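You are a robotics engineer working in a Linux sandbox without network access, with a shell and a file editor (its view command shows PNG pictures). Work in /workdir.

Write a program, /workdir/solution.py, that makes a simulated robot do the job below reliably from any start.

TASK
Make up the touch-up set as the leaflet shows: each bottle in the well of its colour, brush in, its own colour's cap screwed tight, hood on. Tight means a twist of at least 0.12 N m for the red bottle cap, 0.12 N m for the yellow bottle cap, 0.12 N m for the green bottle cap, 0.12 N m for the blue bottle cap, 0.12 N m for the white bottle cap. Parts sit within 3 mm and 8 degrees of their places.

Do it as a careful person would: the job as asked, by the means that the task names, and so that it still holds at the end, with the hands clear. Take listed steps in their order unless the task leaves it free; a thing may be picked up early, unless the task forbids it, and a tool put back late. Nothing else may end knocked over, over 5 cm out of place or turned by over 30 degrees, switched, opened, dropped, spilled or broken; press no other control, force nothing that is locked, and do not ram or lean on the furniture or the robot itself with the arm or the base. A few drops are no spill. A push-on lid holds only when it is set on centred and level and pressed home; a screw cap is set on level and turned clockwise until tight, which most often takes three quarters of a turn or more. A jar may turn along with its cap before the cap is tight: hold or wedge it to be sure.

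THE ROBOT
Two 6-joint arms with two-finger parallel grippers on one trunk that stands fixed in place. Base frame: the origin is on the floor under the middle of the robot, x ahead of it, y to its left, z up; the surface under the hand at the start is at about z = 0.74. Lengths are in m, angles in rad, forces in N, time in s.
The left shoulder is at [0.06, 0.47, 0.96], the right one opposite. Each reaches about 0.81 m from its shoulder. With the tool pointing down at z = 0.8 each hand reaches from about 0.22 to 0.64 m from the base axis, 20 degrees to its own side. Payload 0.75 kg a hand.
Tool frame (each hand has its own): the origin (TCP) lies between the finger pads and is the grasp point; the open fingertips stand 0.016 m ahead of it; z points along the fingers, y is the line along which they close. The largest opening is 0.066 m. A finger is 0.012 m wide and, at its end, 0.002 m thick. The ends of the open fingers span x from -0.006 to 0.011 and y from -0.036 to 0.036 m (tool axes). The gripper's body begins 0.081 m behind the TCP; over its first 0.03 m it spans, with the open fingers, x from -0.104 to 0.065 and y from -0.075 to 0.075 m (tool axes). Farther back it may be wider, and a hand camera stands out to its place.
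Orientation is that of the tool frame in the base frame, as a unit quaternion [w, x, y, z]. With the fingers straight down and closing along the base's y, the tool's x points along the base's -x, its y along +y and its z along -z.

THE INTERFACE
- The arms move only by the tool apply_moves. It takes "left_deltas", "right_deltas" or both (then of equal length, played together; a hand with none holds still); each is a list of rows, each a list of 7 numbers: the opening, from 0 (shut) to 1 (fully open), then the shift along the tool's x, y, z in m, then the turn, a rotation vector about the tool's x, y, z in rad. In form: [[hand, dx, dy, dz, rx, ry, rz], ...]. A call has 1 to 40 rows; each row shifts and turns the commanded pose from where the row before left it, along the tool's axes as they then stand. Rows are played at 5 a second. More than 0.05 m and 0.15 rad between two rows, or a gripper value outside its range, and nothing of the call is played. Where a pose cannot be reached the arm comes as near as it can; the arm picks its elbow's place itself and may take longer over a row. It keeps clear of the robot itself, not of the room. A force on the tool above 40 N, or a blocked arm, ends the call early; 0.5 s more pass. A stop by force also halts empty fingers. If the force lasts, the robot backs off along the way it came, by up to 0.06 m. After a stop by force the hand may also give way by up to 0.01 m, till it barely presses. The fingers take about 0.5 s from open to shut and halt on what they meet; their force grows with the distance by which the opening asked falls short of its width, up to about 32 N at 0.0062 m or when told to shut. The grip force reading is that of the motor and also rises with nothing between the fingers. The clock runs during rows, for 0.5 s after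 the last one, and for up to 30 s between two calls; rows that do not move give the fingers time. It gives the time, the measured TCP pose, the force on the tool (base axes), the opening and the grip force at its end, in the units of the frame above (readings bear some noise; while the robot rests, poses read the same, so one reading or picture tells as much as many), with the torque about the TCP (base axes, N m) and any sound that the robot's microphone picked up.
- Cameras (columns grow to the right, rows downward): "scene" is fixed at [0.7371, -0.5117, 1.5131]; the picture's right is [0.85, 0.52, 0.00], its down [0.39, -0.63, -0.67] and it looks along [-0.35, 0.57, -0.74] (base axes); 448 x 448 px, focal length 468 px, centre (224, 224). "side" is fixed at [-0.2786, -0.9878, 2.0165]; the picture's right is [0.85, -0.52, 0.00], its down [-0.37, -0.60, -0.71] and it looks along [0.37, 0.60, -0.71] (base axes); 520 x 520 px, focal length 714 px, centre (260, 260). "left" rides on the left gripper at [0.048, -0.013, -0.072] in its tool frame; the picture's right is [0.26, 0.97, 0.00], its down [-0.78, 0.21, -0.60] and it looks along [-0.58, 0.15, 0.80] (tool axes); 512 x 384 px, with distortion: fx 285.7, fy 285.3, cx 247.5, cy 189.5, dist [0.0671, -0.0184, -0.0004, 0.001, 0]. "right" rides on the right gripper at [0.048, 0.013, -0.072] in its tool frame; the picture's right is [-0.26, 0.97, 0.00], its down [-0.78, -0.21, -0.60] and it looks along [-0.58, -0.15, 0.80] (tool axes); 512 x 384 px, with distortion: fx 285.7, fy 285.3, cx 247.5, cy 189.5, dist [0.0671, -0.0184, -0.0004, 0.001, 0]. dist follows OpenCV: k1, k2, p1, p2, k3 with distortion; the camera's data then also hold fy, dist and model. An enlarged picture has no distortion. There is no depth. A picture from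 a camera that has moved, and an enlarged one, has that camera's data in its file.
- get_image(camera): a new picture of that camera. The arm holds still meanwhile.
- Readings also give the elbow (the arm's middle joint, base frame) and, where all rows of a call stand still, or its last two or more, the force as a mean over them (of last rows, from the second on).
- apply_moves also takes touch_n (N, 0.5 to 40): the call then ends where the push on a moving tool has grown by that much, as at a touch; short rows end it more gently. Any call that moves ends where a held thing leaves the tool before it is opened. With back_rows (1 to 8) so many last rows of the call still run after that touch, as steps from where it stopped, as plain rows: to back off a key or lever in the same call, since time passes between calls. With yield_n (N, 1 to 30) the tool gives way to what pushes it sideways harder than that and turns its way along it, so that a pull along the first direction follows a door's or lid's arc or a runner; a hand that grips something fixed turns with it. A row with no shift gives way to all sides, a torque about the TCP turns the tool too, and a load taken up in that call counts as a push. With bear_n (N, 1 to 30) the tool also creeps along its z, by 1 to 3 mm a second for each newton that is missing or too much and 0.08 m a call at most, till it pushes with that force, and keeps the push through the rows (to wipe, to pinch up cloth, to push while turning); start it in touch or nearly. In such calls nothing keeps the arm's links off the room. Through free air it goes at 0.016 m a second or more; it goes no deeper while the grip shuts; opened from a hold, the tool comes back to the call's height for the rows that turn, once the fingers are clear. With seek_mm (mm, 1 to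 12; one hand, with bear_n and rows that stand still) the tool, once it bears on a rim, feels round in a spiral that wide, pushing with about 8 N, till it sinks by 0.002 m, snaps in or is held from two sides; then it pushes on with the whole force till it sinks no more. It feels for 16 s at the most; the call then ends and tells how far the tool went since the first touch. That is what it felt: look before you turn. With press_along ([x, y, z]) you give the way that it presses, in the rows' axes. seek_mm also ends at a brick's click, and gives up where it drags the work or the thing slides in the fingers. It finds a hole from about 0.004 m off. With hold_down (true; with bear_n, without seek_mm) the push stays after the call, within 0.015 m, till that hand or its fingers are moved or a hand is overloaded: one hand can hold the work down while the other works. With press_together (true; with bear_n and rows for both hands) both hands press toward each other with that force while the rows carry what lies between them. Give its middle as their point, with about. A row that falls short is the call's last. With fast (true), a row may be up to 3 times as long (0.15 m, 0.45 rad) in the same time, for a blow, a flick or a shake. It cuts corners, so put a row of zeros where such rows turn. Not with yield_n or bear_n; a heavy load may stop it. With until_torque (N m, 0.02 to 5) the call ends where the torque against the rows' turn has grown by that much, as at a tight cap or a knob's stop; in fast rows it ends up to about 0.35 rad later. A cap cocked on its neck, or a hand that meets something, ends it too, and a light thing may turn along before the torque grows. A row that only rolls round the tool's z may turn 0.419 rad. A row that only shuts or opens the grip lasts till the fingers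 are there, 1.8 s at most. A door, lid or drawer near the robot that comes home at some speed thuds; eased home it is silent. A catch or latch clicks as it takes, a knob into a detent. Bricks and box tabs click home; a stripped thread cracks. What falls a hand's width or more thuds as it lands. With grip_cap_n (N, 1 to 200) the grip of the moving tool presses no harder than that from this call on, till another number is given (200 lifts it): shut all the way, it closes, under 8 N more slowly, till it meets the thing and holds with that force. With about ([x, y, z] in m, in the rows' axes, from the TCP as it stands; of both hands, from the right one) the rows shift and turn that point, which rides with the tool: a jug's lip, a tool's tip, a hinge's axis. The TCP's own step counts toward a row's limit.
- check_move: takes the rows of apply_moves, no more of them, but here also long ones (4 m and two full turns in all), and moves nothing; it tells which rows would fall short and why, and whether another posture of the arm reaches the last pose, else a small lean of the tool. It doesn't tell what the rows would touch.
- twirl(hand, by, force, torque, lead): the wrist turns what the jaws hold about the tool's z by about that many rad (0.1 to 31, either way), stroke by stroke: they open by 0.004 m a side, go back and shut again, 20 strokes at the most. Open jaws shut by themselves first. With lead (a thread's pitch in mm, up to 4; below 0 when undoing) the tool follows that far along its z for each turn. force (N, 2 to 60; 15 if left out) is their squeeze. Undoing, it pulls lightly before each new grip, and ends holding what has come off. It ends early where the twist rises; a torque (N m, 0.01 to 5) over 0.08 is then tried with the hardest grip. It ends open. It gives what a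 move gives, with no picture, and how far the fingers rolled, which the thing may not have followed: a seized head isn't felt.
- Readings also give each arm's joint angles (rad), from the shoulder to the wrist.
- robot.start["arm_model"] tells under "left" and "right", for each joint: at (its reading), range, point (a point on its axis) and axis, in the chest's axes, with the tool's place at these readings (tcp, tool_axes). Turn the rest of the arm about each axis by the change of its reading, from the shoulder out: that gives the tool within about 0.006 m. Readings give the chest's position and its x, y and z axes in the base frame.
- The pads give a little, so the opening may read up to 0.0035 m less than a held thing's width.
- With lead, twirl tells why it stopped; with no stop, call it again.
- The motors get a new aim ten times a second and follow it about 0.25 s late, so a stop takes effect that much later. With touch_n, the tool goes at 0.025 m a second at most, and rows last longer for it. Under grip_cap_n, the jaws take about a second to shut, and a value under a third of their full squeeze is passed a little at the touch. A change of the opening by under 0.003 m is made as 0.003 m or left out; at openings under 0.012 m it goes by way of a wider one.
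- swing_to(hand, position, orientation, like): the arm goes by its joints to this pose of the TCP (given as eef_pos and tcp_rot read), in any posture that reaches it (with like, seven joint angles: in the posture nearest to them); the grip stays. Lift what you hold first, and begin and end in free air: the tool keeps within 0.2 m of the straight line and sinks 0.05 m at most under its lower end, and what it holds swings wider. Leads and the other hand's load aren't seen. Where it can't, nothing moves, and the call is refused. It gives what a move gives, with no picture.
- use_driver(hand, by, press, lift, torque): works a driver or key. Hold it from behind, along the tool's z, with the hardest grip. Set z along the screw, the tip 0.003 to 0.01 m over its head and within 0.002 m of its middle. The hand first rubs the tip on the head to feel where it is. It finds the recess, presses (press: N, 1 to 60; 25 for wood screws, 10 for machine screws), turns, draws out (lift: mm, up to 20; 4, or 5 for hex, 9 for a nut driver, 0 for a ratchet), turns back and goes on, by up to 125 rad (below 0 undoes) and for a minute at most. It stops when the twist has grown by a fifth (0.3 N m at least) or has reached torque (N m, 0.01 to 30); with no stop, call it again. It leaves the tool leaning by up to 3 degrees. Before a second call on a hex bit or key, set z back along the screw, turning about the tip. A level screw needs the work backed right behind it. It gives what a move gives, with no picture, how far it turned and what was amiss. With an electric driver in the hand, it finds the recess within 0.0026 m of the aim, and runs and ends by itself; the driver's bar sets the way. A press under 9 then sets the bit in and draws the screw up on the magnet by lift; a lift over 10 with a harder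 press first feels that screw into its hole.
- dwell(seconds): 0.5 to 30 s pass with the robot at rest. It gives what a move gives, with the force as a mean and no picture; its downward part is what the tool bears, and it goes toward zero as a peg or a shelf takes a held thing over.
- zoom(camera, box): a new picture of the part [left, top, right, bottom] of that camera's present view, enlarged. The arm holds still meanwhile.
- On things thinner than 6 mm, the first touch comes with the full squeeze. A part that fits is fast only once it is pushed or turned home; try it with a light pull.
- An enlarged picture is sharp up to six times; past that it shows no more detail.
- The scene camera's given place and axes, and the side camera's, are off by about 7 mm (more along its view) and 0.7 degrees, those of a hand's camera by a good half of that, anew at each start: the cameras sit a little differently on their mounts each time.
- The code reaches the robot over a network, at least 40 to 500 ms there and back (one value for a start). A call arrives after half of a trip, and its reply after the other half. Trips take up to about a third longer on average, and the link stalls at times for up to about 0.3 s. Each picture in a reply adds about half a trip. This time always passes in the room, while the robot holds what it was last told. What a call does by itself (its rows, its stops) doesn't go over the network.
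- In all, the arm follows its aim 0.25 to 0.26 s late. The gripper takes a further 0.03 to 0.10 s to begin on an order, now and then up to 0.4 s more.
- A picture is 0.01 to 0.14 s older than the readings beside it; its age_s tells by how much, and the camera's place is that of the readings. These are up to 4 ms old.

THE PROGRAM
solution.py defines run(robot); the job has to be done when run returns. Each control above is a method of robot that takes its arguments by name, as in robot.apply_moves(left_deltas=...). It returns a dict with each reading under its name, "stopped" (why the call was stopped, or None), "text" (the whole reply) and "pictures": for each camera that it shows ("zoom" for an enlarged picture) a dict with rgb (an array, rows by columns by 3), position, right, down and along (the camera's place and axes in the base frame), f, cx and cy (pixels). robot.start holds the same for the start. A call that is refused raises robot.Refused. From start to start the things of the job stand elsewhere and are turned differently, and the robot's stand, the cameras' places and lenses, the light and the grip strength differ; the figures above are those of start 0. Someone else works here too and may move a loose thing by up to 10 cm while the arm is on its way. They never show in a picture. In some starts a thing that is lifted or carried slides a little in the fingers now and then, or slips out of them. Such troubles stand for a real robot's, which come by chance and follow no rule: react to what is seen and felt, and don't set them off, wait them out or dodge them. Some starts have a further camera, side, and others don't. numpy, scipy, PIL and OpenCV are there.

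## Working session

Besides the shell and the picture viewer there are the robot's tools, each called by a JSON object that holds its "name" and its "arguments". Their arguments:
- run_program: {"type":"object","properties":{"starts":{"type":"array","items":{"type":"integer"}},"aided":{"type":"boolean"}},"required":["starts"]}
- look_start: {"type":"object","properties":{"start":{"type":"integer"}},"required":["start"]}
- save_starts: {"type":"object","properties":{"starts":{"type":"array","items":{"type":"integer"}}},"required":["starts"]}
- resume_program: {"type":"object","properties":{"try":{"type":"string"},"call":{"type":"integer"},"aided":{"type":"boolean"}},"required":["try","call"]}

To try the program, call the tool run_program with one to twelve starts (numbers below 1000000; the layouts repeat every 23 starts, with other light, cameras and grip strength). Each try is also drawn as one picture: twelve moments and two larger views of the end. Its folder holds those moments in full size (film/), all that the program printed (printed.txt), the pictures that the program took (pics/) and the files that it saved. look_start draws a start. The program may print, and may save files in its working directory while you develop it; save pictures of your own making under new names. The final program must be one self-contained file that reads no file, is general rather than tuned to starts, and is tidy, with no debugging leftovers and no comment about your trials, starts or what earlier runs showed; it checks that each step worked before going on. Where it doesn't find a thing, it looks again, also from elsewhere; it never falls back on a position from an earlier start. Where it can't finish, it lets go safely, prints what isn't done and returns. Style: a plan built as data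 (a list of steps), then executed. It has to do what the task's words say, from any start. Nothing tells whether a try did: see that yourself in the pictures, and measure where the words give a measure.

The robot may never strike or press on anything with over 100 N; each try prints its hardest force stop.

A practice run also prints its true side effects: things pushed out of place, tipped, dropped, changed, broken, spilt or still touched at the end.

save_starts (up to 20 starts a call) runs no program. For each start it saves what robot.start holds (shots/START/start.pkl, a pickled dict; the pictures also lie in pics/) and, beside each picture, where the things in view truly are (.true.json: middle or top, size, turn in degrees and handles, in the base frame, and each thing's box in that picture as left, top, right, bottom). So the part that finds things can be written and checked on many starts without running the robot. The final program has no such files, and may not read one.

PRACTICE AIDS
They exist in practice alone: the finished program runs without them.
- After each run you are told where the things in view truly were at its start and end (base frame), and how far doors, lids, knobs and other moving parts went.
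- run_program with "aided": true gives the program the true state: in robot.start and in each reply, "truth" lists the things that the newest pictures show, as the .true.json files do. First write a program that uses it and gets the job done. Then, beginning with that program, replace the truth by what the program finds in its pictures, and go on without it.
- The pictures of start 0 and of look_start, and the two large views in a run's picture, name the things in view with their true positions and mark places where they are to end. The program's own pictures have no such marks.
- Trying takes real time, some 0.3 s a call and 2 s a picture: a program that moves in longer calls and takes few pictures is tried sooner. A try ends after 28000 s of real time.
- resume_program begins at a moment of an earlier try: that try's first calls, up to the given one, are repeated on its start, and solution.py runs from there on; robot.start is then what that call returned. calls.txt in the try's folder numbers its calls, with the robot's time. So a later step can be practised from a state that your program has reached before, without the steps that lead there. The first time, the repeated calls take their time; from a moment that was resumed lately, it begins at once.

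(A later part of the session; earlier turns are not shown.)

{"name": "resume_program", "arguments": {"try": "runs/028_start241", "call": 663, "aided": true}}

```text
start 241: the program ran to its end; ended at 1705 s after 146 calls; force stops 0; side effects: none; picture: runs/029_start241/film.png
truly, at the start (base frame, m): red touch-up bottle middle [0.519, 0.224, 0.78], turned -41.0 degrees; brush insert middle [0.323, 0.414, 0.767], turned -165.0 degrees; yellow touch-up bottle middle [0.465, 0.22, 0.78], turned 10.0 degrees; brush insert middle [0.523, 0.331, 0.76], turned -155.0 degrees; green touch-up bottle middle [0.541, 0.378, 0.78], turned -128.0 degrees; brush insert middle [0.427, 0.361, 0.76], turned -95.0 degrees; blue touch-up bottle middle [0.417, 0.008, 0.78], turned -100.0 degrees; brush insert middle [0.318, -0.199, 0.76], turned -73.0 degrees; white touch-up bottle middle [0.467, 0.265, 0.78], turned -91.0 degrees; brush insert middle [0.308, 0.254, 0.76], turned 24.0 degrees; clear hood middle [0.57, 0.03, 0.801], turned -90.0 degrees; red bottle cap middle [0.533, -0.313, 0.765], turned 71.0 degrees; yellow bottle cap middle [0.56, -0.138, 0.765], turned -50.0 degrees; green bottle cap middle [0.579, -0.227, 0.765], turned -62.0 degrees; blue bottle cap middle [0.415, -0.315, 0.765], turned -76.0 degrees; white bottle cap middle [0.351, 0.033, 0.765], turned -141.0 degrees
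truly, at the end (base frame, m): red touch-up bottle middle [0.484, 0.131, 0.792], turned -89.0 degrees; brush insert middle [0.483, 0.132, 0.806], turned -28.0 degrees; yellow touch-up bottle middle [0.484, 0.08, 0.792], turned -90.0 degrees; brush insert middle [0.483, 0.03, 0.806], turned -16.0 degrees; green touch-up bottle middle [0.484, 0.03, 0.792], turned -90.0 degrees; brush insert middle [0.484, -0.069, 0.806], turned 69.0 degrees; blue touch-up bottle middle [0.484, -0.019, 0.792], turned -90.0 degrees; white touch-up bottle middle [0.484, -0.069, 0.792], turned -90.0 degrees; brush insert middle [0.483, -0.019, 0.806], turned 87.0 degrees; clear hood middle [0.485, 0.031, 0.813], turned -90.0 degrees; red bottle cap middle [0.484, 0.131, 0.824], turned -18.0 degrees; yellow bottle cap middle [0.484, 0.08, 0.824], turned -132.0 degrees; green bottle cap middle [0.484, 0.03, 0.824], turned -108.0 degrees; blue bottle cap middle [0.484, -0.019, 0.824], turned 105.0 degrees; white bottle cap middle [0.484, -0.069, 0.824], turned 81.0 degrees
```

```bash
cd /workdir; cut -c1-170 runs/029_start241/log.txt | sed 's/ cpu[0-9]*//' | grep -v "at grip"
```

```text
[663 1435s] step hood on
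[663 1435s] plan hood 13.0 left w50 tilt38>37 to [0.48  0.03  0.813] checks 4
[666 1446s] pic 1 tray 0.93 41 0.92
[667 1446s] pic 2 locate hood 0.96 117 0.93 [ 0.3  0.7  0.1  0.   0.1 -0.3] | true-est [ 4.7  1.  -0.2] yaw -90 tilt 0
[670 1451s] take hood width 49.6 of 50.0 open 66
[673 1455s] pic 3 load hood 0.98 112 1 [-2.  -1.1  1.4  0.1  0.1 -0.1] | true-est [ 4.7 -1.6  3.5] yaw -90 tilt 1
[674 1455s] pic 4 tray 0.66 52 0.60
[675 1459s] steer z 30 miss [-2.9 -1.9 -2.4] F [ 1.  -1.   0.9]
[676 1460s] steer z 16 miss [-0.4 -0.1 -0.6] F [ 0.2 -1.3  4.4]
[685 1481s] pic 5 locate hood 0.82 320 0.76 [-0.2 -0.3  0.6 -0.  -0.   0.4] | true-est [ 5.   1.5 -0.6] yaw -90 tilt 0
[685 1481s] CYCLE 0
[685 1481s] plan hood 13.0 left w50 tilt37>38 to [0.565 0.028 0.801] checks 4
[688 1493s] pic 6 tray 0.68 49 0.66
[689 1493s] pic 7 locate hood 0.96 112 0.94 [ 0.   0.9 -0.2  0.   0.  -0.3] | true-est [ 5.   0.6 -0.4] yaw -90 tilt 0
[692 1499s] take hood width 49.6 of 50.0 open 66
[695 1503s] pic 8 load hood 0.96 111 1 [-2.5 -1.3  1.8  0.1  0.1 -0.2] | true-est [ 5.2 -0.8  3.1] yaw -89 tilt 0
[697 1506s] down [ 0.2 -0.3  0.6 -0.3 -0.3 -0.1]
[699 1509s] step hood on
[699 1509s] plan hood 13.0 left w50 tilt38>37 to [0.48  0.03  0.813] checks 4
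[701 1510s] pic 9 tray 0.92 44 0.91
[702 1510s] pic 10 locate hood 0.97 115 0.96 [ 0.6  0.6  0.2 -0.   0.1 -0.2] | true-est [ 5.4  1.1 -0.3] yaw -90 tilt 0
[705 1516s] take hood width 49.6 of 50.0 open 66
[708 1520s] pic 11 load hood 0.99 113 1 [-1.2 -0.9  1.1  0.   0.  -0. ] | true-est [ 5.4 -0.9  1.9] yaw -90 tilt 1
[709 1520s] pic 12 tray 0.63 52 0.57
[710 1524s] steer z 40 miss [-1.2 -1.9 -1.8] F [-0.1 -0.1  0.9]
[711 1524s] pic 13 load hood 0.91 115 2 [-0.6 -1.1  1.2  0.  -0.1 -0. ] | true-est [ 5.6 -2.2  2.8] yaw -90 tilt 0
[712 1526s] steer z 38 miss [-0.1  0.5 -2. ] F [-6.9  9.8 -2.8]
[713 1528s] steer z 29 miss [-0.7 -0.7 -0.9] F [-8.2 10.3 -3. ]
[714 1529s] steer z 19 miss [-1.4  0.2 -1.3] F [-4.   3.3  0.1]
[715 1530s] steer z 19 miss [ 1.6  1.9 -3.2] F [ 11.8 -12.7  -4. ]
[716 1532s] steer z 12 miss [ 1.6  1.5 -1.1] F [  9.8 -11.6  -5.3]
[717 1534s] steer z -1 miss [-1.8 -0.1 -0.2] F [-6.3  7.8  0.1]
[726 1554s] pic 14 locate hood 0.81 320 0.75 [-0.2 -0.3  0.2 -0.   0.   0.4] | true-est [ 5.2  1.5 -0.2] yaw -90 tilt 0
[726 1554s] CYCLE 1
[726 1554s] plan hood 13.0 left w50 tilt37>38 to [0.565 0.028 0.801] checks 4
[729 1565s] pic 15 tray 0.60 50 0.54
[730 1565s] pic 16 locate hood 0.83 113 0.75 [-0.1  0.7  0.1 -0.   0.1 -0.2] | true-est [ 5.3  0.8 -0.3] yaw -90 tilt 0
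[733 1572s] take hood width 49.6 of 50.0 open 66
[736 1576s] pic 17 load hood 0.96 111 1 [-2.  -1.2  1.6  0.   0.1 -0. ] | true-est [ 5.6 -0.6  2.9] yaw -90 tilt 0
[738 1579s] down [ 0.7  0.9  3.   0.2 -0.1  0.1]
[740 1582s] step hood on
[740 1582s] plan hood 13.0 left w50 tilt38>37 to [0.48  0.03  0.813] checks 4
[742 1584s] pic 18 tray 0.97 41 0.93
[743 1584s] pic 19 locate hood 0.95 115 0.92 [-0.3 -0.2  0.3 -0.   0.1 -0. ] | true-est [ 5.2  0.9 -0.4] yaw -90 tilt 0
[746 1589s] take hood width 49.6 of 50.0 open 66
[749 1593s] pic 20 load hood 0.94 112 1 [-2.8 -1.3  1.8 -0.   0.1  0. ] | true-est [ 6.2 -1.2  3. ] yaw -90 tilt 1
[750 1593s] pic 21 tray 0.60 52 0.52
[751 1597s] steer z 40 miss [-1.4 -0.4 -2.1] F [ 1.2 -1.3 -0.2]
[752 1597s] pic 22 load hood 0.85 118 2 [-0.7 -1.1  1.1  0.  -0.1  0. ] | true-est [ 5.7 -2.4  3.9] yaw -90 tilt 1
[753 1600s] steer z 38 miss [0.9 0.7 2.4] F [-7.1  9.  -3.2]
[754 1601s] steer z 29 miss [0.1 1.  0.3] F [-10.   10.1  -3.1]
[755 1602s] steer z 18 miss [-1.1 -1.3  0.2] F [-2.7 -1.1  1.9]
[756 1604s] steer z 18 miss [ 2.1  2.1 -4.3] F [ 11.7 -12.5  -4.1]
[757 1606s] steer z 11 miss [ 2.5  2.3 -1.5] F [ 10.3 -11.2  -5.5]
[758 1607s] steer z -1 miss [ 0.   0.7 -1.3] F [-5.1  8.   0.4]
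[767 1627s] pic 23 locate hood 0.83 320 0.78 [ 0.7 -1.5  0.7 -0.  -0.   0.2] | true-est [ 5.   1.6 -0.7] yaw -90 tilt 0
[767 1627s] CYCLE 2
[767 1627s] plan hood 13.0 left w50 tilt38>38 to [0.565 0.028 0.801] checks 4
[770 1638s] pic 24 tray 0.59 50 0.52
[771 1638s] pic 25 locate hood 0.87 113 0.81 [-0.1  0.8 -0.1  0.   0.1 -0.1] | true-est [ 5.1  0.8 -0.6] yaw -90 tilt 0
[774 1645s] take hood width 49.6 of 50.0 open 66
[777 1649s] pic 26 load hood 0.96 111 1 [-2.1 -1.2  1.6  0.1  0.1 -0.2] | true-est [ 5.2 -0.6  2.3] yaw -89 tilt 0
[779 1652s] down [-0.1 -0.   0.9  0.  -0.2 -0.1]
[781 1654s] step hood on
[781 1654s] plan hood 13.0 left w50 tilt38>37 to [0.479 0.03  0.813] checks 4
[783 1656s] pic 27 tray 0.97 39 0.96
[784 1656s] pic 28 locate hood 0.94 113 0.91 [ 0.4  0.9  0.2 -0.   0.1  0.3] | true-est [ 4.5  0.9 -0.3] yaw -90 tilt 0
[787 1662s] take hood width 49.6 of 50.0 open 66
[790 1666s] pic 29 load hood 0.97 113 1 [-1.7 -1.2  1.5  0.1  0.1 -0.1] | true-est [ 5.8 -0.7  2.1] yaw -89 tilt 1
[791 1666s] pic 30 tray 0.58 52 0.50
[792 1670s] steer z 40 miss [-4.3  1.3 -6.9] F [ 1.6 -2.3 -0.7]
[793 1670s] pic 31 load hood 0.81 121 1 [-0.6 -0.8  0.9  0.   0.   0. ] | true-est [ 5.5 -2.   3.2] yaw -90 tilt 1
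[794 1672s] steer z 38 miss [ 1.2 -1.1 -0.3] F [-7.2  9.3 -2.8]
[795 1674s] steer z 29 miss [-0.4 -1.6 -0.2] F [-8.6 10.8 -2.5]
[796 1675s] steer z 18 miss [-1.1  0.5 -1.5] F [-0.5 -2.5  1.2]
[797 1676s] steer z 18 miss [ 2.4  0.1 -2.8] F [ 11.8 -14.   -4. ]
[798 1678s] steer z 11 miss [2.1 0.4 0.7] F [ 10.4 -11.8  -5. ]
[799 1679s] steer z -1 miss [-1.   0.4 -0.1] F [-7.   8.5 -0.2]
[808 1700s] pic 32 locate hood 0.81 320 0.76 [ 0.2  0.1  0.6 -0.  -0.   0.3] | true-est [ 5.6  1.  -0.6] yaw -90 tilt 0
[809 1704s] END rss 176
```

```bash
cd /workdir; wc -l src/*.py; cat tools/build.sh
```

```text
    21 src/00_head.py
   135 src/10_geometry.py
   106 src/20_shapes.py
   259 src/30_vision.py
   204 src/40_arm.py
    76 src/50_calibration.py
   249 src/60_world.py
   238 src/62_finding.py
    56 src/63_marks.py
   107 src/65_survey.py
   212 src/70_plan.py
   188 src/80_hands.py
   282 src/90_job.py
  2133 total
#!/bin/bash
# build.sh            -> solution.py = final program
# build.sh exp.py     -> solution.py = program + experiment (redefines run)
cd /workdir
python3 - "$@" <<'P'
import glob,sys
s='\n\n'.join(open(f).read().rstrip('\n')+'\n' for f in sorted(glob.glob('src/*.py')))
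open('sol.py','w').write(s)
for a in sys.argv[1:]: s+='\n\n'+open(a).read()
open('solution.py','w').write(s)
P
python3 -m py_compile solution.py
```

```bash
cd /workdir; cat src/80_hands.py
```

```text
# ---------------------------------------------------------------- picking up and putting down

def locate(world, thing, views, reach=7, tries=2, rise=1):
    """Fit a thing at rest to the views, within about `reach` mm beside and `rise` mm over or under where it was.
    Returns whether it is there."""
    rocks, core = thing.kind == 'brush' and abs(thing.axis[2]) < 0.9, CORES[thing.kind]
    spread = spread_about(thing.pose, core, (reach, reach, rise), (0.7 + 2.3 * rocks, 0.7 + 2.3 * rocks, reach * 1.5))
    guesses = [spin(unit(np.cross(thing.axis, Z)) * rock * DEG, carry(thing.pose, core * MM * Z)) @ thing.pose for rock in (0, 8, -8)[:1 + 2 * rocks]]
    solids = world.solids(thing, opaque=True) + world.loads()
    fits = [fit_well(thing.shape, guess, views, spread, solids, tries) for guess in guesses]
    fit = max(fits, key=lambda fit: fit.support + fit.hold + 0.04 * (fit is fits[0]))
    TRACE('locate', views[-1], [(thing.shape, fit.pose)], f'{thing.name} {fit.support:.2f} {fit.count} {fit.hold:.2f} {(gap(thing.pose, fit.pose) / (MM, MM, MM, DEG, DEG, DEG)).round(1)}')
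    good = fit.support > 0.55 and fit.count > 20 and (thing.kind != 'hood' or fit.hold > 0.52)
    if good:
        thing.pose = fit.pose
    return good


def look_at(world, arm, thing, room=1.5):
    return world.look(arm, carry(thing.pose if thing.in_hand is None else arm.pose @ thing.in_hand, SKINS[thing.kind] * room))


def sight_load(world, arm):
    """See how the held thing sits in the fingers; it may have slid there."""
    thing = arm.held
    view = look_at(world, arm, thing)
    guess, pad, lever = view.tool @ thing.in_hand, carry(view.tool, PAD), np.eye(6)
    lever[:3, 3:] = np.cross(pad - guess[:3, 3], np.eye(3)).T
    shape, fits = SHAPES[thing.kind]('shaded') if thing.colour == 'white' else thing.shape, []
    for slid, turned in ((2, 5), (5, 15)):
        spread = lever @ spread_of((slid, 0.4, slid), (1, turned, 1), view.tool[:3, :3]) @ lever.T
        if thing.kind == 'hood':
            spread = spread_of((1, 1, 2 * slid), (0.3, 0.3, 2))
        fits.append(fit_well(shape, guess, [view], spread, tries=1 + 4 * len(fits)))
        if fits[0].support > 0.7:
            break
    fit = fits[-1] if fits[-1].support > fits[0].support + 0.1 else fits[0]
    if thing.kind == 'hood':                    # its handle doesn't show how far off it is: take the least slide that looks the same
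        ray = pad - view.eye
        weights = ray * (9, 9, 1)
        fit.pose = shift(-ray * (weights @ gap(guess, fit.pose)[:3]) / (weights @ ray)) @ fit.pose
    TRACE('load', view, [(shape, fit.pose)], f'{thing.name} {fit.support:.2f} {fit.count} {len(fits)} {(gap(thing.in_hand, inv(view.tool) @ fit.pose) / (MM, MM, MM, DEG, DEG, DEG)).round(1)}')
    if fit.support > 0.5 and fit.count > 15:
        thing.in_hand = inv(view.tool) @ fit.pose


def roomy_opening(world, arm, tool, thing, width):
    """The opening that keeps the fingers clearest of both a thing and its neighbours."""
    spares = SPARE + np.array([0, 1, 2, 4]) * MM
    solids = [solid for solid in world.solids(thing) if solid[0] not in (BOARD, TABLE)]
    room = [clearance(gripper_balls(width + 2 * spare, arm.mount), tool, solids)[0] for spare in spares]
    return min(width + 2 * spares[np.minimum(spares, room).argmax()], FULL_OPENING)


def hover(world, thing, leg):
    """Take the hand to just before its grip and look at the thing. Returns whether it lies as planned."""
    arm = leg.arm
    world.use(arm)
    thing.pose = leg.start
    arm.opening = min(leg.width + 0.018, FULL_OPENING)
    world.travel(arm, leg.tool(thing.pose) @ BACK_OFF)
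    if thing.kind == 'hood':                    # once it is held, it veils the tray
        world.sight_tray(world.look(arm))
    if not locate(world, thing, [look_at(world, arm, thing)], tries=4):
        world.robot.dwell(seconds=1.5)
        seen = locate(world, thing, [look_at(world, arm, thing, 2.5)], 12, 10)
        if not seen and all(length(thing.at - point) > 0.005 for point in world.blind_spots):
            world.blind_spots.append(thing.at)
            raise Trouble(f'the {thing.name} is not where it was')
    moved = gap(leg.tool(leg.start), leg.tool(thing.pose))
    return length(moved[:3]) < 0.005 and length(moved[3:]) < 9 * DEG


def take(world, thing, leg):
    """Put the fingers round a thing and shut them."""
    arm, goal = leg.arm, leg.tool(thing.pose)
    opening = arm.opening = roomy_opening(world, arm, goal, thing, leg.width)
    arm.slide(goal @ shift(-0.018 * Z))
    arm.slide(shift(0.4 * (carry(goal, -0.018 * Z) - arm.pose[:3, 3])) @ goal, 0.01)
    TRACE('at grip', None, (), (gap(arm.pose, goal) / (MM, MM, MM, DEG, DEG, DEG)).round(1))
    arm.grip(0)
    TRACE('take', None, (), f'{thing.name} width {arm.width / MM:.1f} of {leg.width / MM:.1f} open {opening / MM:.0f}')
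    if not max(leg.width - leg.slack - 5 * MM, 0.8 * MM) < arm.width < leg.width - leg.slack + 3 * MM:
        arm.grip(opening)
        raise Trouble(f'missed the {thing.name}')
    in_hand = inv(arm.pose) @ thing.pose @ leg.skew
    middle = carry(in_hand @ leg.grip, PAD)
    squared = spin(swing((in_hand @ leg.grip)[:3, 1], Y), middle)
    arm.held, arm.held_width, thing.in_hand, thing.home = thing, arm.width, shift(-middle[1] * Y) @ squared @ in_hand, None


def lift(world, arm):
    """Raise the held thing till it is clear, first drawing it out if it lies under the rack."""
    balls, start = world.balls(arm), arm.pose
    solids = [solid for solid in world.solids() if solid[0] not in (BOARD, TABLE)]

    def room(way, solids):
        poses = [shift(way * share + 0.003 * Z) @ start for share in (0.25, 0.6, 1)] + [shift(way + Z * z) @ start for z in (0.014, 0.027, 0.04)]
        return clearance(balls, poses, solids, 0.003).min() if np.isfinite(arm.joints_at(poses)).all() else -1

    way = 0 * Z
    if arm.held.kind != 'hood' and -1 < room(way, [(RACK_BAR, world.tray)]) < 0.003:
        ways = [way] + [level(bearing) * size for size in (0.012, 0.025, 0.045, 0.06) for bearing in np.arange(12) * np.pi / 6]
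        way = max(ways, key=lambda way: room(way, solids) - 0.04 * length(way))
        TRACE('draw out', None, (), f'{(way / MM).round()} {room(way, solids) / MM:.1f}')
        arm.slide(shift(way + 0.004 * Z) @ start, 0.01)
    tops = [top for top in (shift(way + Z * z) @ start for z in (0.02, 0.04, 0.07, 0.1)) if np.isfinite(arm.joints_at(top)).all()]
    if tops:
        arm.slide(next((top for top in tops[1:] if clearance(balls[balls[:, 3] == 0], top, solids)[0] > 0), tops[-1]))


def release(world, arm):
    """Open the fingers and draw them back."""
    thing = arm.held
    thing.pose = arm.pose @ thing.in_hand
    arm.held = thing.in_hand = None
    arm.grip(roomy_opening(world, arm, arm.pose, thing, arm.held_width + 1.5 * MM))
    arm.slide(arm.pose @ BACK_OFF)


def put_down(world, arm, pose):
    thing = arm.held
    world.travel(arm, raised(pose, 0.03) @ inv(thing.in_hand))
    sight_load(world, arm)
    goal = pose @ inv(thing.in_hand)
    arm.slide(raised(goal, 0.006))
    arm.slide(goal, 0.006, force=-0.5 * Z)
    TRACE('down', None, (), (gap(arm.pose, goal) / (MM, MM, MM, DEG, DEG, DEG)).round(1))
    release(world, arm)
    thing.pose = pose


def fetch(world, thing, goal=None):
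    """Take a thing up in a grip that suits its goal. Returns the arm and the pose in which it is to arrive."""
    for _ in range(8):
        leg = best_leg(world, thing, goal)
        if hover(world, thing, leg):
            take(world, thing, leg)
            lift(world, leg.arm)
            if leg.last:
                return leg.arm, leg.end
            put_down(world, leg.arm, leg.end)
    raise Trouble(f'found no grip for the {thing.name}')


def effort(world, thing, goal=None):
    try:
        return plan_leg(world, thing, goal).cost
    except Cornered:
        return np.inf


def effort_with(world, thing, other, pose):
    """How hard it would be to take a thing up if another stood in this pose."""
    pose, other.pose = other.pose, pose
    cost = effort(world, thing)
    other.pose = pose
    return cost


def make_way(world, thing, seat):
    """Set aside the loose things that corner this one, and those that it would corner from its seat."""
    others = sorted((other for other in world.loose() if other is not thing), key=lambda other: length(other.at - thing.at))
    for other in others:
        in_way = (length(other.at - thing.at) < 0.15 and (cost := effort(world, thing)) > GRAZING
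                  and effort_with(world, thing, other, raised(other.pose, -1)) < cost - 20)
        walled_in = (other.kind != 'hood' and length(other.at - seat[:3, 3]) < 0.12
                     and effort_with(world, other, thing, seat) > effort(world, other) + 6)
        if in_way or walled_in:
            TRACE('set aside', None, (), f'{other.name} {in_way} {walled_in}')
            put_down(world, *fetch(world, other))


def free_hand(world, arm):
    """Put back what a hand holds, and draw its fingers out from among the things."""
    if arm.held:
        arm.note(world.robot.dwell(seconds=0.6))
    if arm.held and arm.width > 0.4 * arm.held_width:
        with contextlib.suppress(Trouble):
            lift(world, arm)
            put_down(world, arm, arm.held.pose)
    if arm.held:
        arm.held.in_hand, arm.held = None, None
    if arm.opening == 0:
        arm.grip(arm.width + 2 * SPARE + 4 * MM)
    if arm.pose[2, 3] < TRAY_Z + 0.09:
        with contextlib.suppress(Trouble):
            arm.slide(arm.pose @ BACK_OFF)
```

```bash
cd /workdir; cat src/90_job.py
```

```text
# ---------------------------------------------------------------- the steps of the job

SEATS = {'bottle': 10, 'brush': 23.2, 'cap': 42, 'hood': 31}        # heights of the middles over the tray's top, mm
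LET_GO = {'bottle': 0, 'brush': 0.002, 'cap': 0.005, 'hood': 0}     # how far over its seat each kind is let go
MOUTHS = {'bottle': 0.0185, 'brush': 0.040, 'cap': 0.017, 'hood': 0.075}    # and the height over that at which it enters
FEELERS = np.array([(0, 0, 0), (0, 0, 0), (0, 2, 0), (0, -2, 0), (2, 0, 0), (-2, 0, 0), (3, 3, 0), (-3, -3, 0), (3, -3, 0), (-3, 3, 0)]) * MM
# The hood's way down: its height (mm), how far the low wall stands out from the tray (mm), and its tip (degrees).
HOOD_WAY = [(36, 2, 6), (25, 3.5, 11), (14, 3.5, 11), (14, -5, 11), (11, -5, 0), (-1.5, 0, 0)]
THREAD_PITCH = 2.4 * MM
PRESS = -0.5 * Z


def seat_of(world, kind, well):
    """Where a thing belongs. A bottle's label, on its -y side, faces the robot."""
    y = 0 if kind == 'hood' else (COLOURS.index(well) - 2) * WELL_PITCH
    seat = world.tray @ frame(turn(Z * -np.pi / 2 * (kind == 'bottle')), np.array([0, y, SEATS[kind]]) * MM)
    if kind in ('brush', 'cap'):
        seat[:2, 3] = carry(world.at_well('bottle', well).pose, 0.028 * Z)[:2]
    return seat


def take_bearings(world, arm, well, end):
    """Look at the held thing and at what it goes onto. Returns the pose in which to let it go."""
    kind = arm.held.kind
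    sight_load(world, arm)
    world.calibration.settle()
    world.sight_tray(world.look(arm))
    if kind in ('brush', 'cap'):
        bottle = world.at_well('bottle', well)
        locate(world, bottle, [look_at(world, arm, bottle)], 2)
    return frame(end[:3, :3], seat_of(world, kind, well)[:3, 3] + Z * LET_GO[kind])


def steer(arm, pose, **options):
    """Bring the held thing to a pose. Returns by how much it is off."""
    arm.slide(pose @ inv(arm.held.in_hand), 0.008, **options)
    miss = (arm.pose @ arm.held.in_hand)[:3, 3] - pose[:3, 3]
    TRACE('steer', None, (), f'z {(pose[2, 3] - TRAY_Z) / MM - SEATS[arm.held.kind]:.0f} miss {(miss / MM).round(1)} F {arm.force}')
    return miss


def lower(world, arm, well, end, play=0.0045):
    """Lower the held thing straight down to within `play` of its place, which is returned.
    Where it lands on a rim, it is lifted and tried again a little to one side."""
    thing, trim = arm.held, 0 * Z
    mouth = MOUTHS[thing.kind]
    for feeler in FEELERS:
        goal = take_bearings(world, arm, well, end)
        trim -= 0.4 * (steer(arm, shift(trim + feeler + Z * (mouth + 0.005)) @ goal) + trim) * (1, 1, 0)
        for height, allowed in ((mouth - 0.008, 0.0045), (-0.0015, play)):
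            short = steer(arm, shift(trim + feeler + Z * height) @ goal, force=PRESS)[2]
            if short > allowed + 0.003 * (arm.force[2] < 6):
                break
        else:
            return goal
        steer(arm, shift(trim + feeler + Z * (max(height + short, mouth) + 0.02)) @ goal)
    raise Trouble(f'the {thing.name} would not go in')


def lower_cap(world, arm, well, end):
    """Lower a cap over the brush; where it then rides on the neck's rim, circle it in. It is not lifted, as it may have caught."""
    goal, cap = lower(world, arm, well, end, 0.011), arm.held
    spiral = [shift(level(0.9 * k) * 0.004 * (1 - k / 22) - 0.001 * Z) @ goal @ inv(cap.in_hand) for k in range(23)]
    for _ in range(3):
        TRACE('cap', None, (), ((arm.pose @ cap.in_hand)[:3, 3] - goal[:3, 3]).round(4) / MM)
        if (arm.pose @ cap.in_hand)[2, 3] > goal[2, 3] + 0.0022 and (stopped := arm.follow(arm.joints_at(spiral), force=PRESS)):
            raise Trouble(f'the {arm.side} arm stopped: {stopped}')


def lower_hood(world, arm, well, end):
    """Tip the hood, let one long wall down beside the tray, draw it against the tray, level the hood and set it down."""
    hood = arm.held

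    def way(goal, side):
        seat = frame(world.tray[:3, :3], goal[:3, 3])
        return [seat @ shift(np.array([side * out, 0, height]) * MM) @ spin(Y * side * tip * DEG, np.array([side * 26, 0, -49.5]) * MM)
                @ inv(seat) @ goal for height, out, tip in HOOD_WAY]

    for feeler in FEELERS[:4]:
        goal = take_bearings(world, arm, well, end)
        steer(arm, raised(goal, 0.04))
        sight_load(world, arm)
        sides = sorted((way(shift(feeler) @ goal, side) for side in (1, -1)), key=lambda poses: posture_cost(arm, poses[2] @ inv(hood.in_hand)))
        first, second, *between, last = sides[0]
        steer(arm, first)
        trim = -0.6 * steer(arm, second)
        for pose in between:
            steer(arm, shift(trim) @ pose)
        if steer(arm, shift(trim * (1, 1, 0)) @ last, force=PRESS)[2] < 0.0115:
            return
        steer(arm, raised(goal, 0.045))
    raise Trouble('the hood would not go on')


def is_seated(world, thing, well, views):
    """Whether the views show a thing at rest in its seat, or a cap on its way there."""
    seat, bottle = seat_of(world, thing.kind, well), world.at_well('bottle', well)
    if not views or thing.kind == 'brush' and any(mouth_shows(view, bottle.pose, [], 27.8, 7.5) > 1 for view in views):
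        return False
    for height in (LET_GO['cap'], 0) if thing.kind == 'cap' else (0,):
        thing.pose = raised(seat, height)
        seen = locate(world, thing, views, 3, *(8, 9) * (thing.kind == 'hood'))
        if seen and length(gap(raised(seat, height), thing.pose)[:3] * (0.6, 0.6, 1)) < 3.5 * MM:
            return True
    return False


def bring(world, thing, well, set_in=lower):
    """Fetch a thing, set it into its seat, let go and look whether it is there."""
    seat = seat_of(world, thing.kind, well)
    make_way(world, thing, seat)
    arm, end = fetch(world, thing, raised(seat, LET_GO[thing.kind]))
    world.travel(arm, raised(end, MOUTHS[thing.kind] + 0.025) @ inv(thing.in_hand))
    set_in(world, arm, well, end)
    release(world, arm)
    plain = thing.kind != 'hood' and is_seated(world, thing, well, [look_at(world, arm, thing)])
    if not plain and not is_seated(world, thing, well, world.close_views(carry(end, CORES[thing.kind] * MM * Z), 45)):
        raise Trouble(f'the {thing.name} is not in its place')
    thing.home = well


def the(world, kind, colour):
    for thing in world.things:
        if (thing.kind, thing.colour) == (kind, colour):
            return thing
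    raise Trouble(f'found no {colour} {kind}')


def seat_bottle(world, well):
    bottle = the(world, 'bottle', well)
    for _ in range(4):
        if not bottle.home or bottle.pose[0, 1] < 0.9:
            bring(world, bottle, well)
        if not bottle.oriented:
            orient(world, bottle, [])
        if bottle.pose[0, 1] > 0.9:
            return
    raise Trouble(f'the label of the {bottle.name} is not at the front')


def seat_brush(world, well):
    if not world.at_well('brush', well):
        brushes, seat = [thing for thing in world.loose() if thing.kind == 'brush'], seat_of(world, 'brush', well)
        if not brushes:
            raise Trouble('found no brush')
        bring(world, min(brushes, key=lambda brush: effort(world, brush, seat)), well)


def stroke(world, arm, cap, grips, torque=5.0):
    """Turn a cap through these grips, following its thread, till the twist has grown by `torque`; then let go.
    Returns the clockwise angle, and whether the twist ended the stroke."""
    arm.grip(0)
    if abs(arm.width - CAP_WIDTH + 0.0015) > 0.002:
        raise Trouble(f'lost the grip on the {cap.name}')
    way = np.sign(wrap(heading(grips[0][:3, 1]) - heading(grips[1][:3, 1])))
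    lead = np.array([shift(-Z * way * THREAD_PITCH * k * STROKE_STEP / (2 * np.pi)) for k in range(len(grips))])
    before = heading(arm.pose[:3, 1])
    stopped = arm.follow(arm.joints_at(lead @ cap.pose @ grips)[1:], force=PRESS, until_torque=torque)
    angle = wrap(before - heading(arm.pose[:3, 1]) - 2.5 * way) + 2.5 * way
    TRACE('stroke', None, (), f'{angle / DEG:.0f} of {(len(grips) - 1) * 7.5} {stopped and stopped[:40]} w {arm.width / MM:.1f} T {arm.torque} F {arm.force} h {(cap.at[2] - TRAY_Z) / MM - 42:.1f}')
    arm.grip(CAP_WIDTH + 2 * SPARE)
    cap.pose = raised(cap.pose, max(-THREAD_PITCH * angle / (2 * np.pi), seat_of(world, 'cap', cap.home)[2, 3] - cap.at[2]))
    return angle, stopped is not None and 'torque' in stopped


def screw_cap(world, well):
    """Set a cap on and turn it, stroke by stroke, till its twist stops the hand again and again.
    A cap that binds while it still stands high is once turned back a stroke."""
    cap = the(world, 'cap', well)
    if not cap.home:
        bring(world, cap, well, lower_cap)
    arm, grips = plan_strokes(world, cap)
    world.use(arm)
    arm.opening = CAP_WIDTH + 2 * SPARE
    world.travel(arm, cap.pose @ grips[0] @ BACK_OFF)
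    locate(world, cap, [look_at(world, arm, cap)], 3)
    TRACE('strokes', None, (), f'{arm.side} {len(grips)} tilt {np.arccos(-grips[0][2, 2]) / DEG:.0f}')
    arm.slide(cap.pose @ grips[0])
    turned, stalls, twisted, eased_off = 0.0, 0, False, False
    while turned < 9 * np.pi:
        proving = twisted
        angle, twisted = stroke(world, arm, cap, grips[:7] if proving else grips, 0.2 if proving else 0.14)
        turned, stalls = turned + max(angle, STROKE_STEP), stalls + (twisted and angle < 30 * DEG)
        reached = int(np.clip(angle / STROKE_STEP, 1, len(grips)))
        if not (twisted and angle < 30 * DEG and (proving or stalls >= 3)):
            arm.follow(arm.joints_at(cap.pose @ grips[:reached][::-1]))
        elif eased_off or cap.at[2] < seat_of(world, 'cap', well)[2, 3] + 0.003:
            arm.slide(arm.pose @ BACK_OFF)
            return
        else:
            arm.follow(arm.joints_at(cap.pose @ grips[reached - 1:]))
            stroke(world, arm, cap, grips[::-1])
            stalls, twisted, eased_off = 0, False, True
    raise Trouble(f'the {cap.name} would not tighten')


def seat_hood(world, well):
    hood = the(world, 'hood', 'dark')
    if not hood.home:
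        bring(world, hood, well, lower_hood)


def inspect(world, well):
    """Look what stands at a well, or over the tray, and put the world's list right."""
    kinds = ('hood',) if well == 'tray' else ('bottle', 'cap', 'brush')
    views = world.close_views(carry(seat_of(world, kinds[0], well), Z * 0.03), 55)
    for kind in kinds:
        if kind == 'brush' and world.at_well('cap', well):
            break
        thing = world.at_well(kind, well) or Thing(kind, {'hood': 'dark', 'brush': 'white'}.get(kind, well), np.eye(4), home=well)
        world.things = [other for other in world.things if other is not thing]
        if (kind == kinds[0] or world.at_well('bottle', well)) and is_seated(world, thing, well, views):
            world.things.append(thing)


def recover(world, well):
    """After a step has gone wrong: empty the hands and see afresh where everything is."""
    for arm in world.arms.values():
        free_hand(world, arm)
    world.things, world.unexplored = [thing for thing in world.things if thing.home], [ALL_THINGS]
    inspect(world, well)
    survey(world)


# ---------------------------------------------------------------- the plan

@dataclass(frozen=True)
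class Step:
    stage: int                  # as the leaflet orders them
    words: str
    action: object
    kind: str
    well: str


WELLS = ('green', 'blue', 'yellow', 'white', 'red')     # from the middle outward
PLAN = [*(Step(1, f'{well} bottle into its well', seat_bottle, 'bottle', well) for well in WELLS),
        *(Step(2, f'a brush into the {well} bottle', seat_brush, 'brush', well) for well in WELLS),
        *(Step(3, f'{well} cap screwed tight', screw_cap, 'cap', well) for well in WELLS),
        Step(4, 'hood on', seat_hood, 'hood', 'tray')]
TRIES = 5


def next_step(done, failures):
    """The step to take now: of the earliest stage, the one that has failed least, if all that goes under it is done."""
    ready = [step for step in PLAN if step not in done and failures[step] < TRIES
             and all(other in done for other in PLAN if other.stage < step.stage and step.well in (other.well, 'tray'))]
    return min(ready, key=lambda step: (step.stage, failures[step]), default=None)


def carry_out(world, done):
    setbacks, failures = (Trouble, world.robot.Refused), collections.Counter()
    while step := next_step(done, failures):
        TRACE('step', None, (), step.words)
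        try:
            step.action(world, step.well)
            done.add(step)
        except setbacks as setback:
            print(f'{step.words}: {setback}')
            TRACE('TROUBLE', None, (), f'{step.words}: {setback}')
            failures[step] += 1
            for _ in range(3):
                with contextlib.suppress(*setbacks):
                    recover(world, step.well)
                    break
            done -= {other for other in done if not world.at_well(other.kind, other.well)}


def run(robot):
    world, done = World(robot), set()
    try:
        set_up(world)
        survey(world)
        carry_out(world, done)
    except (Trouble, robot.Refused) as setback:
        print(f'Had to stop: {setback}')
    for arm in world.arms.values():
        with contextlib.suppress(Trouble, robot.Refused):
            free_hand(world, arm)
            world.park(arm)
    left = [step.words for step in PLAN if step not in done]
    print('Not done: ' + '; '.join(left) if left else 'All done.')
```

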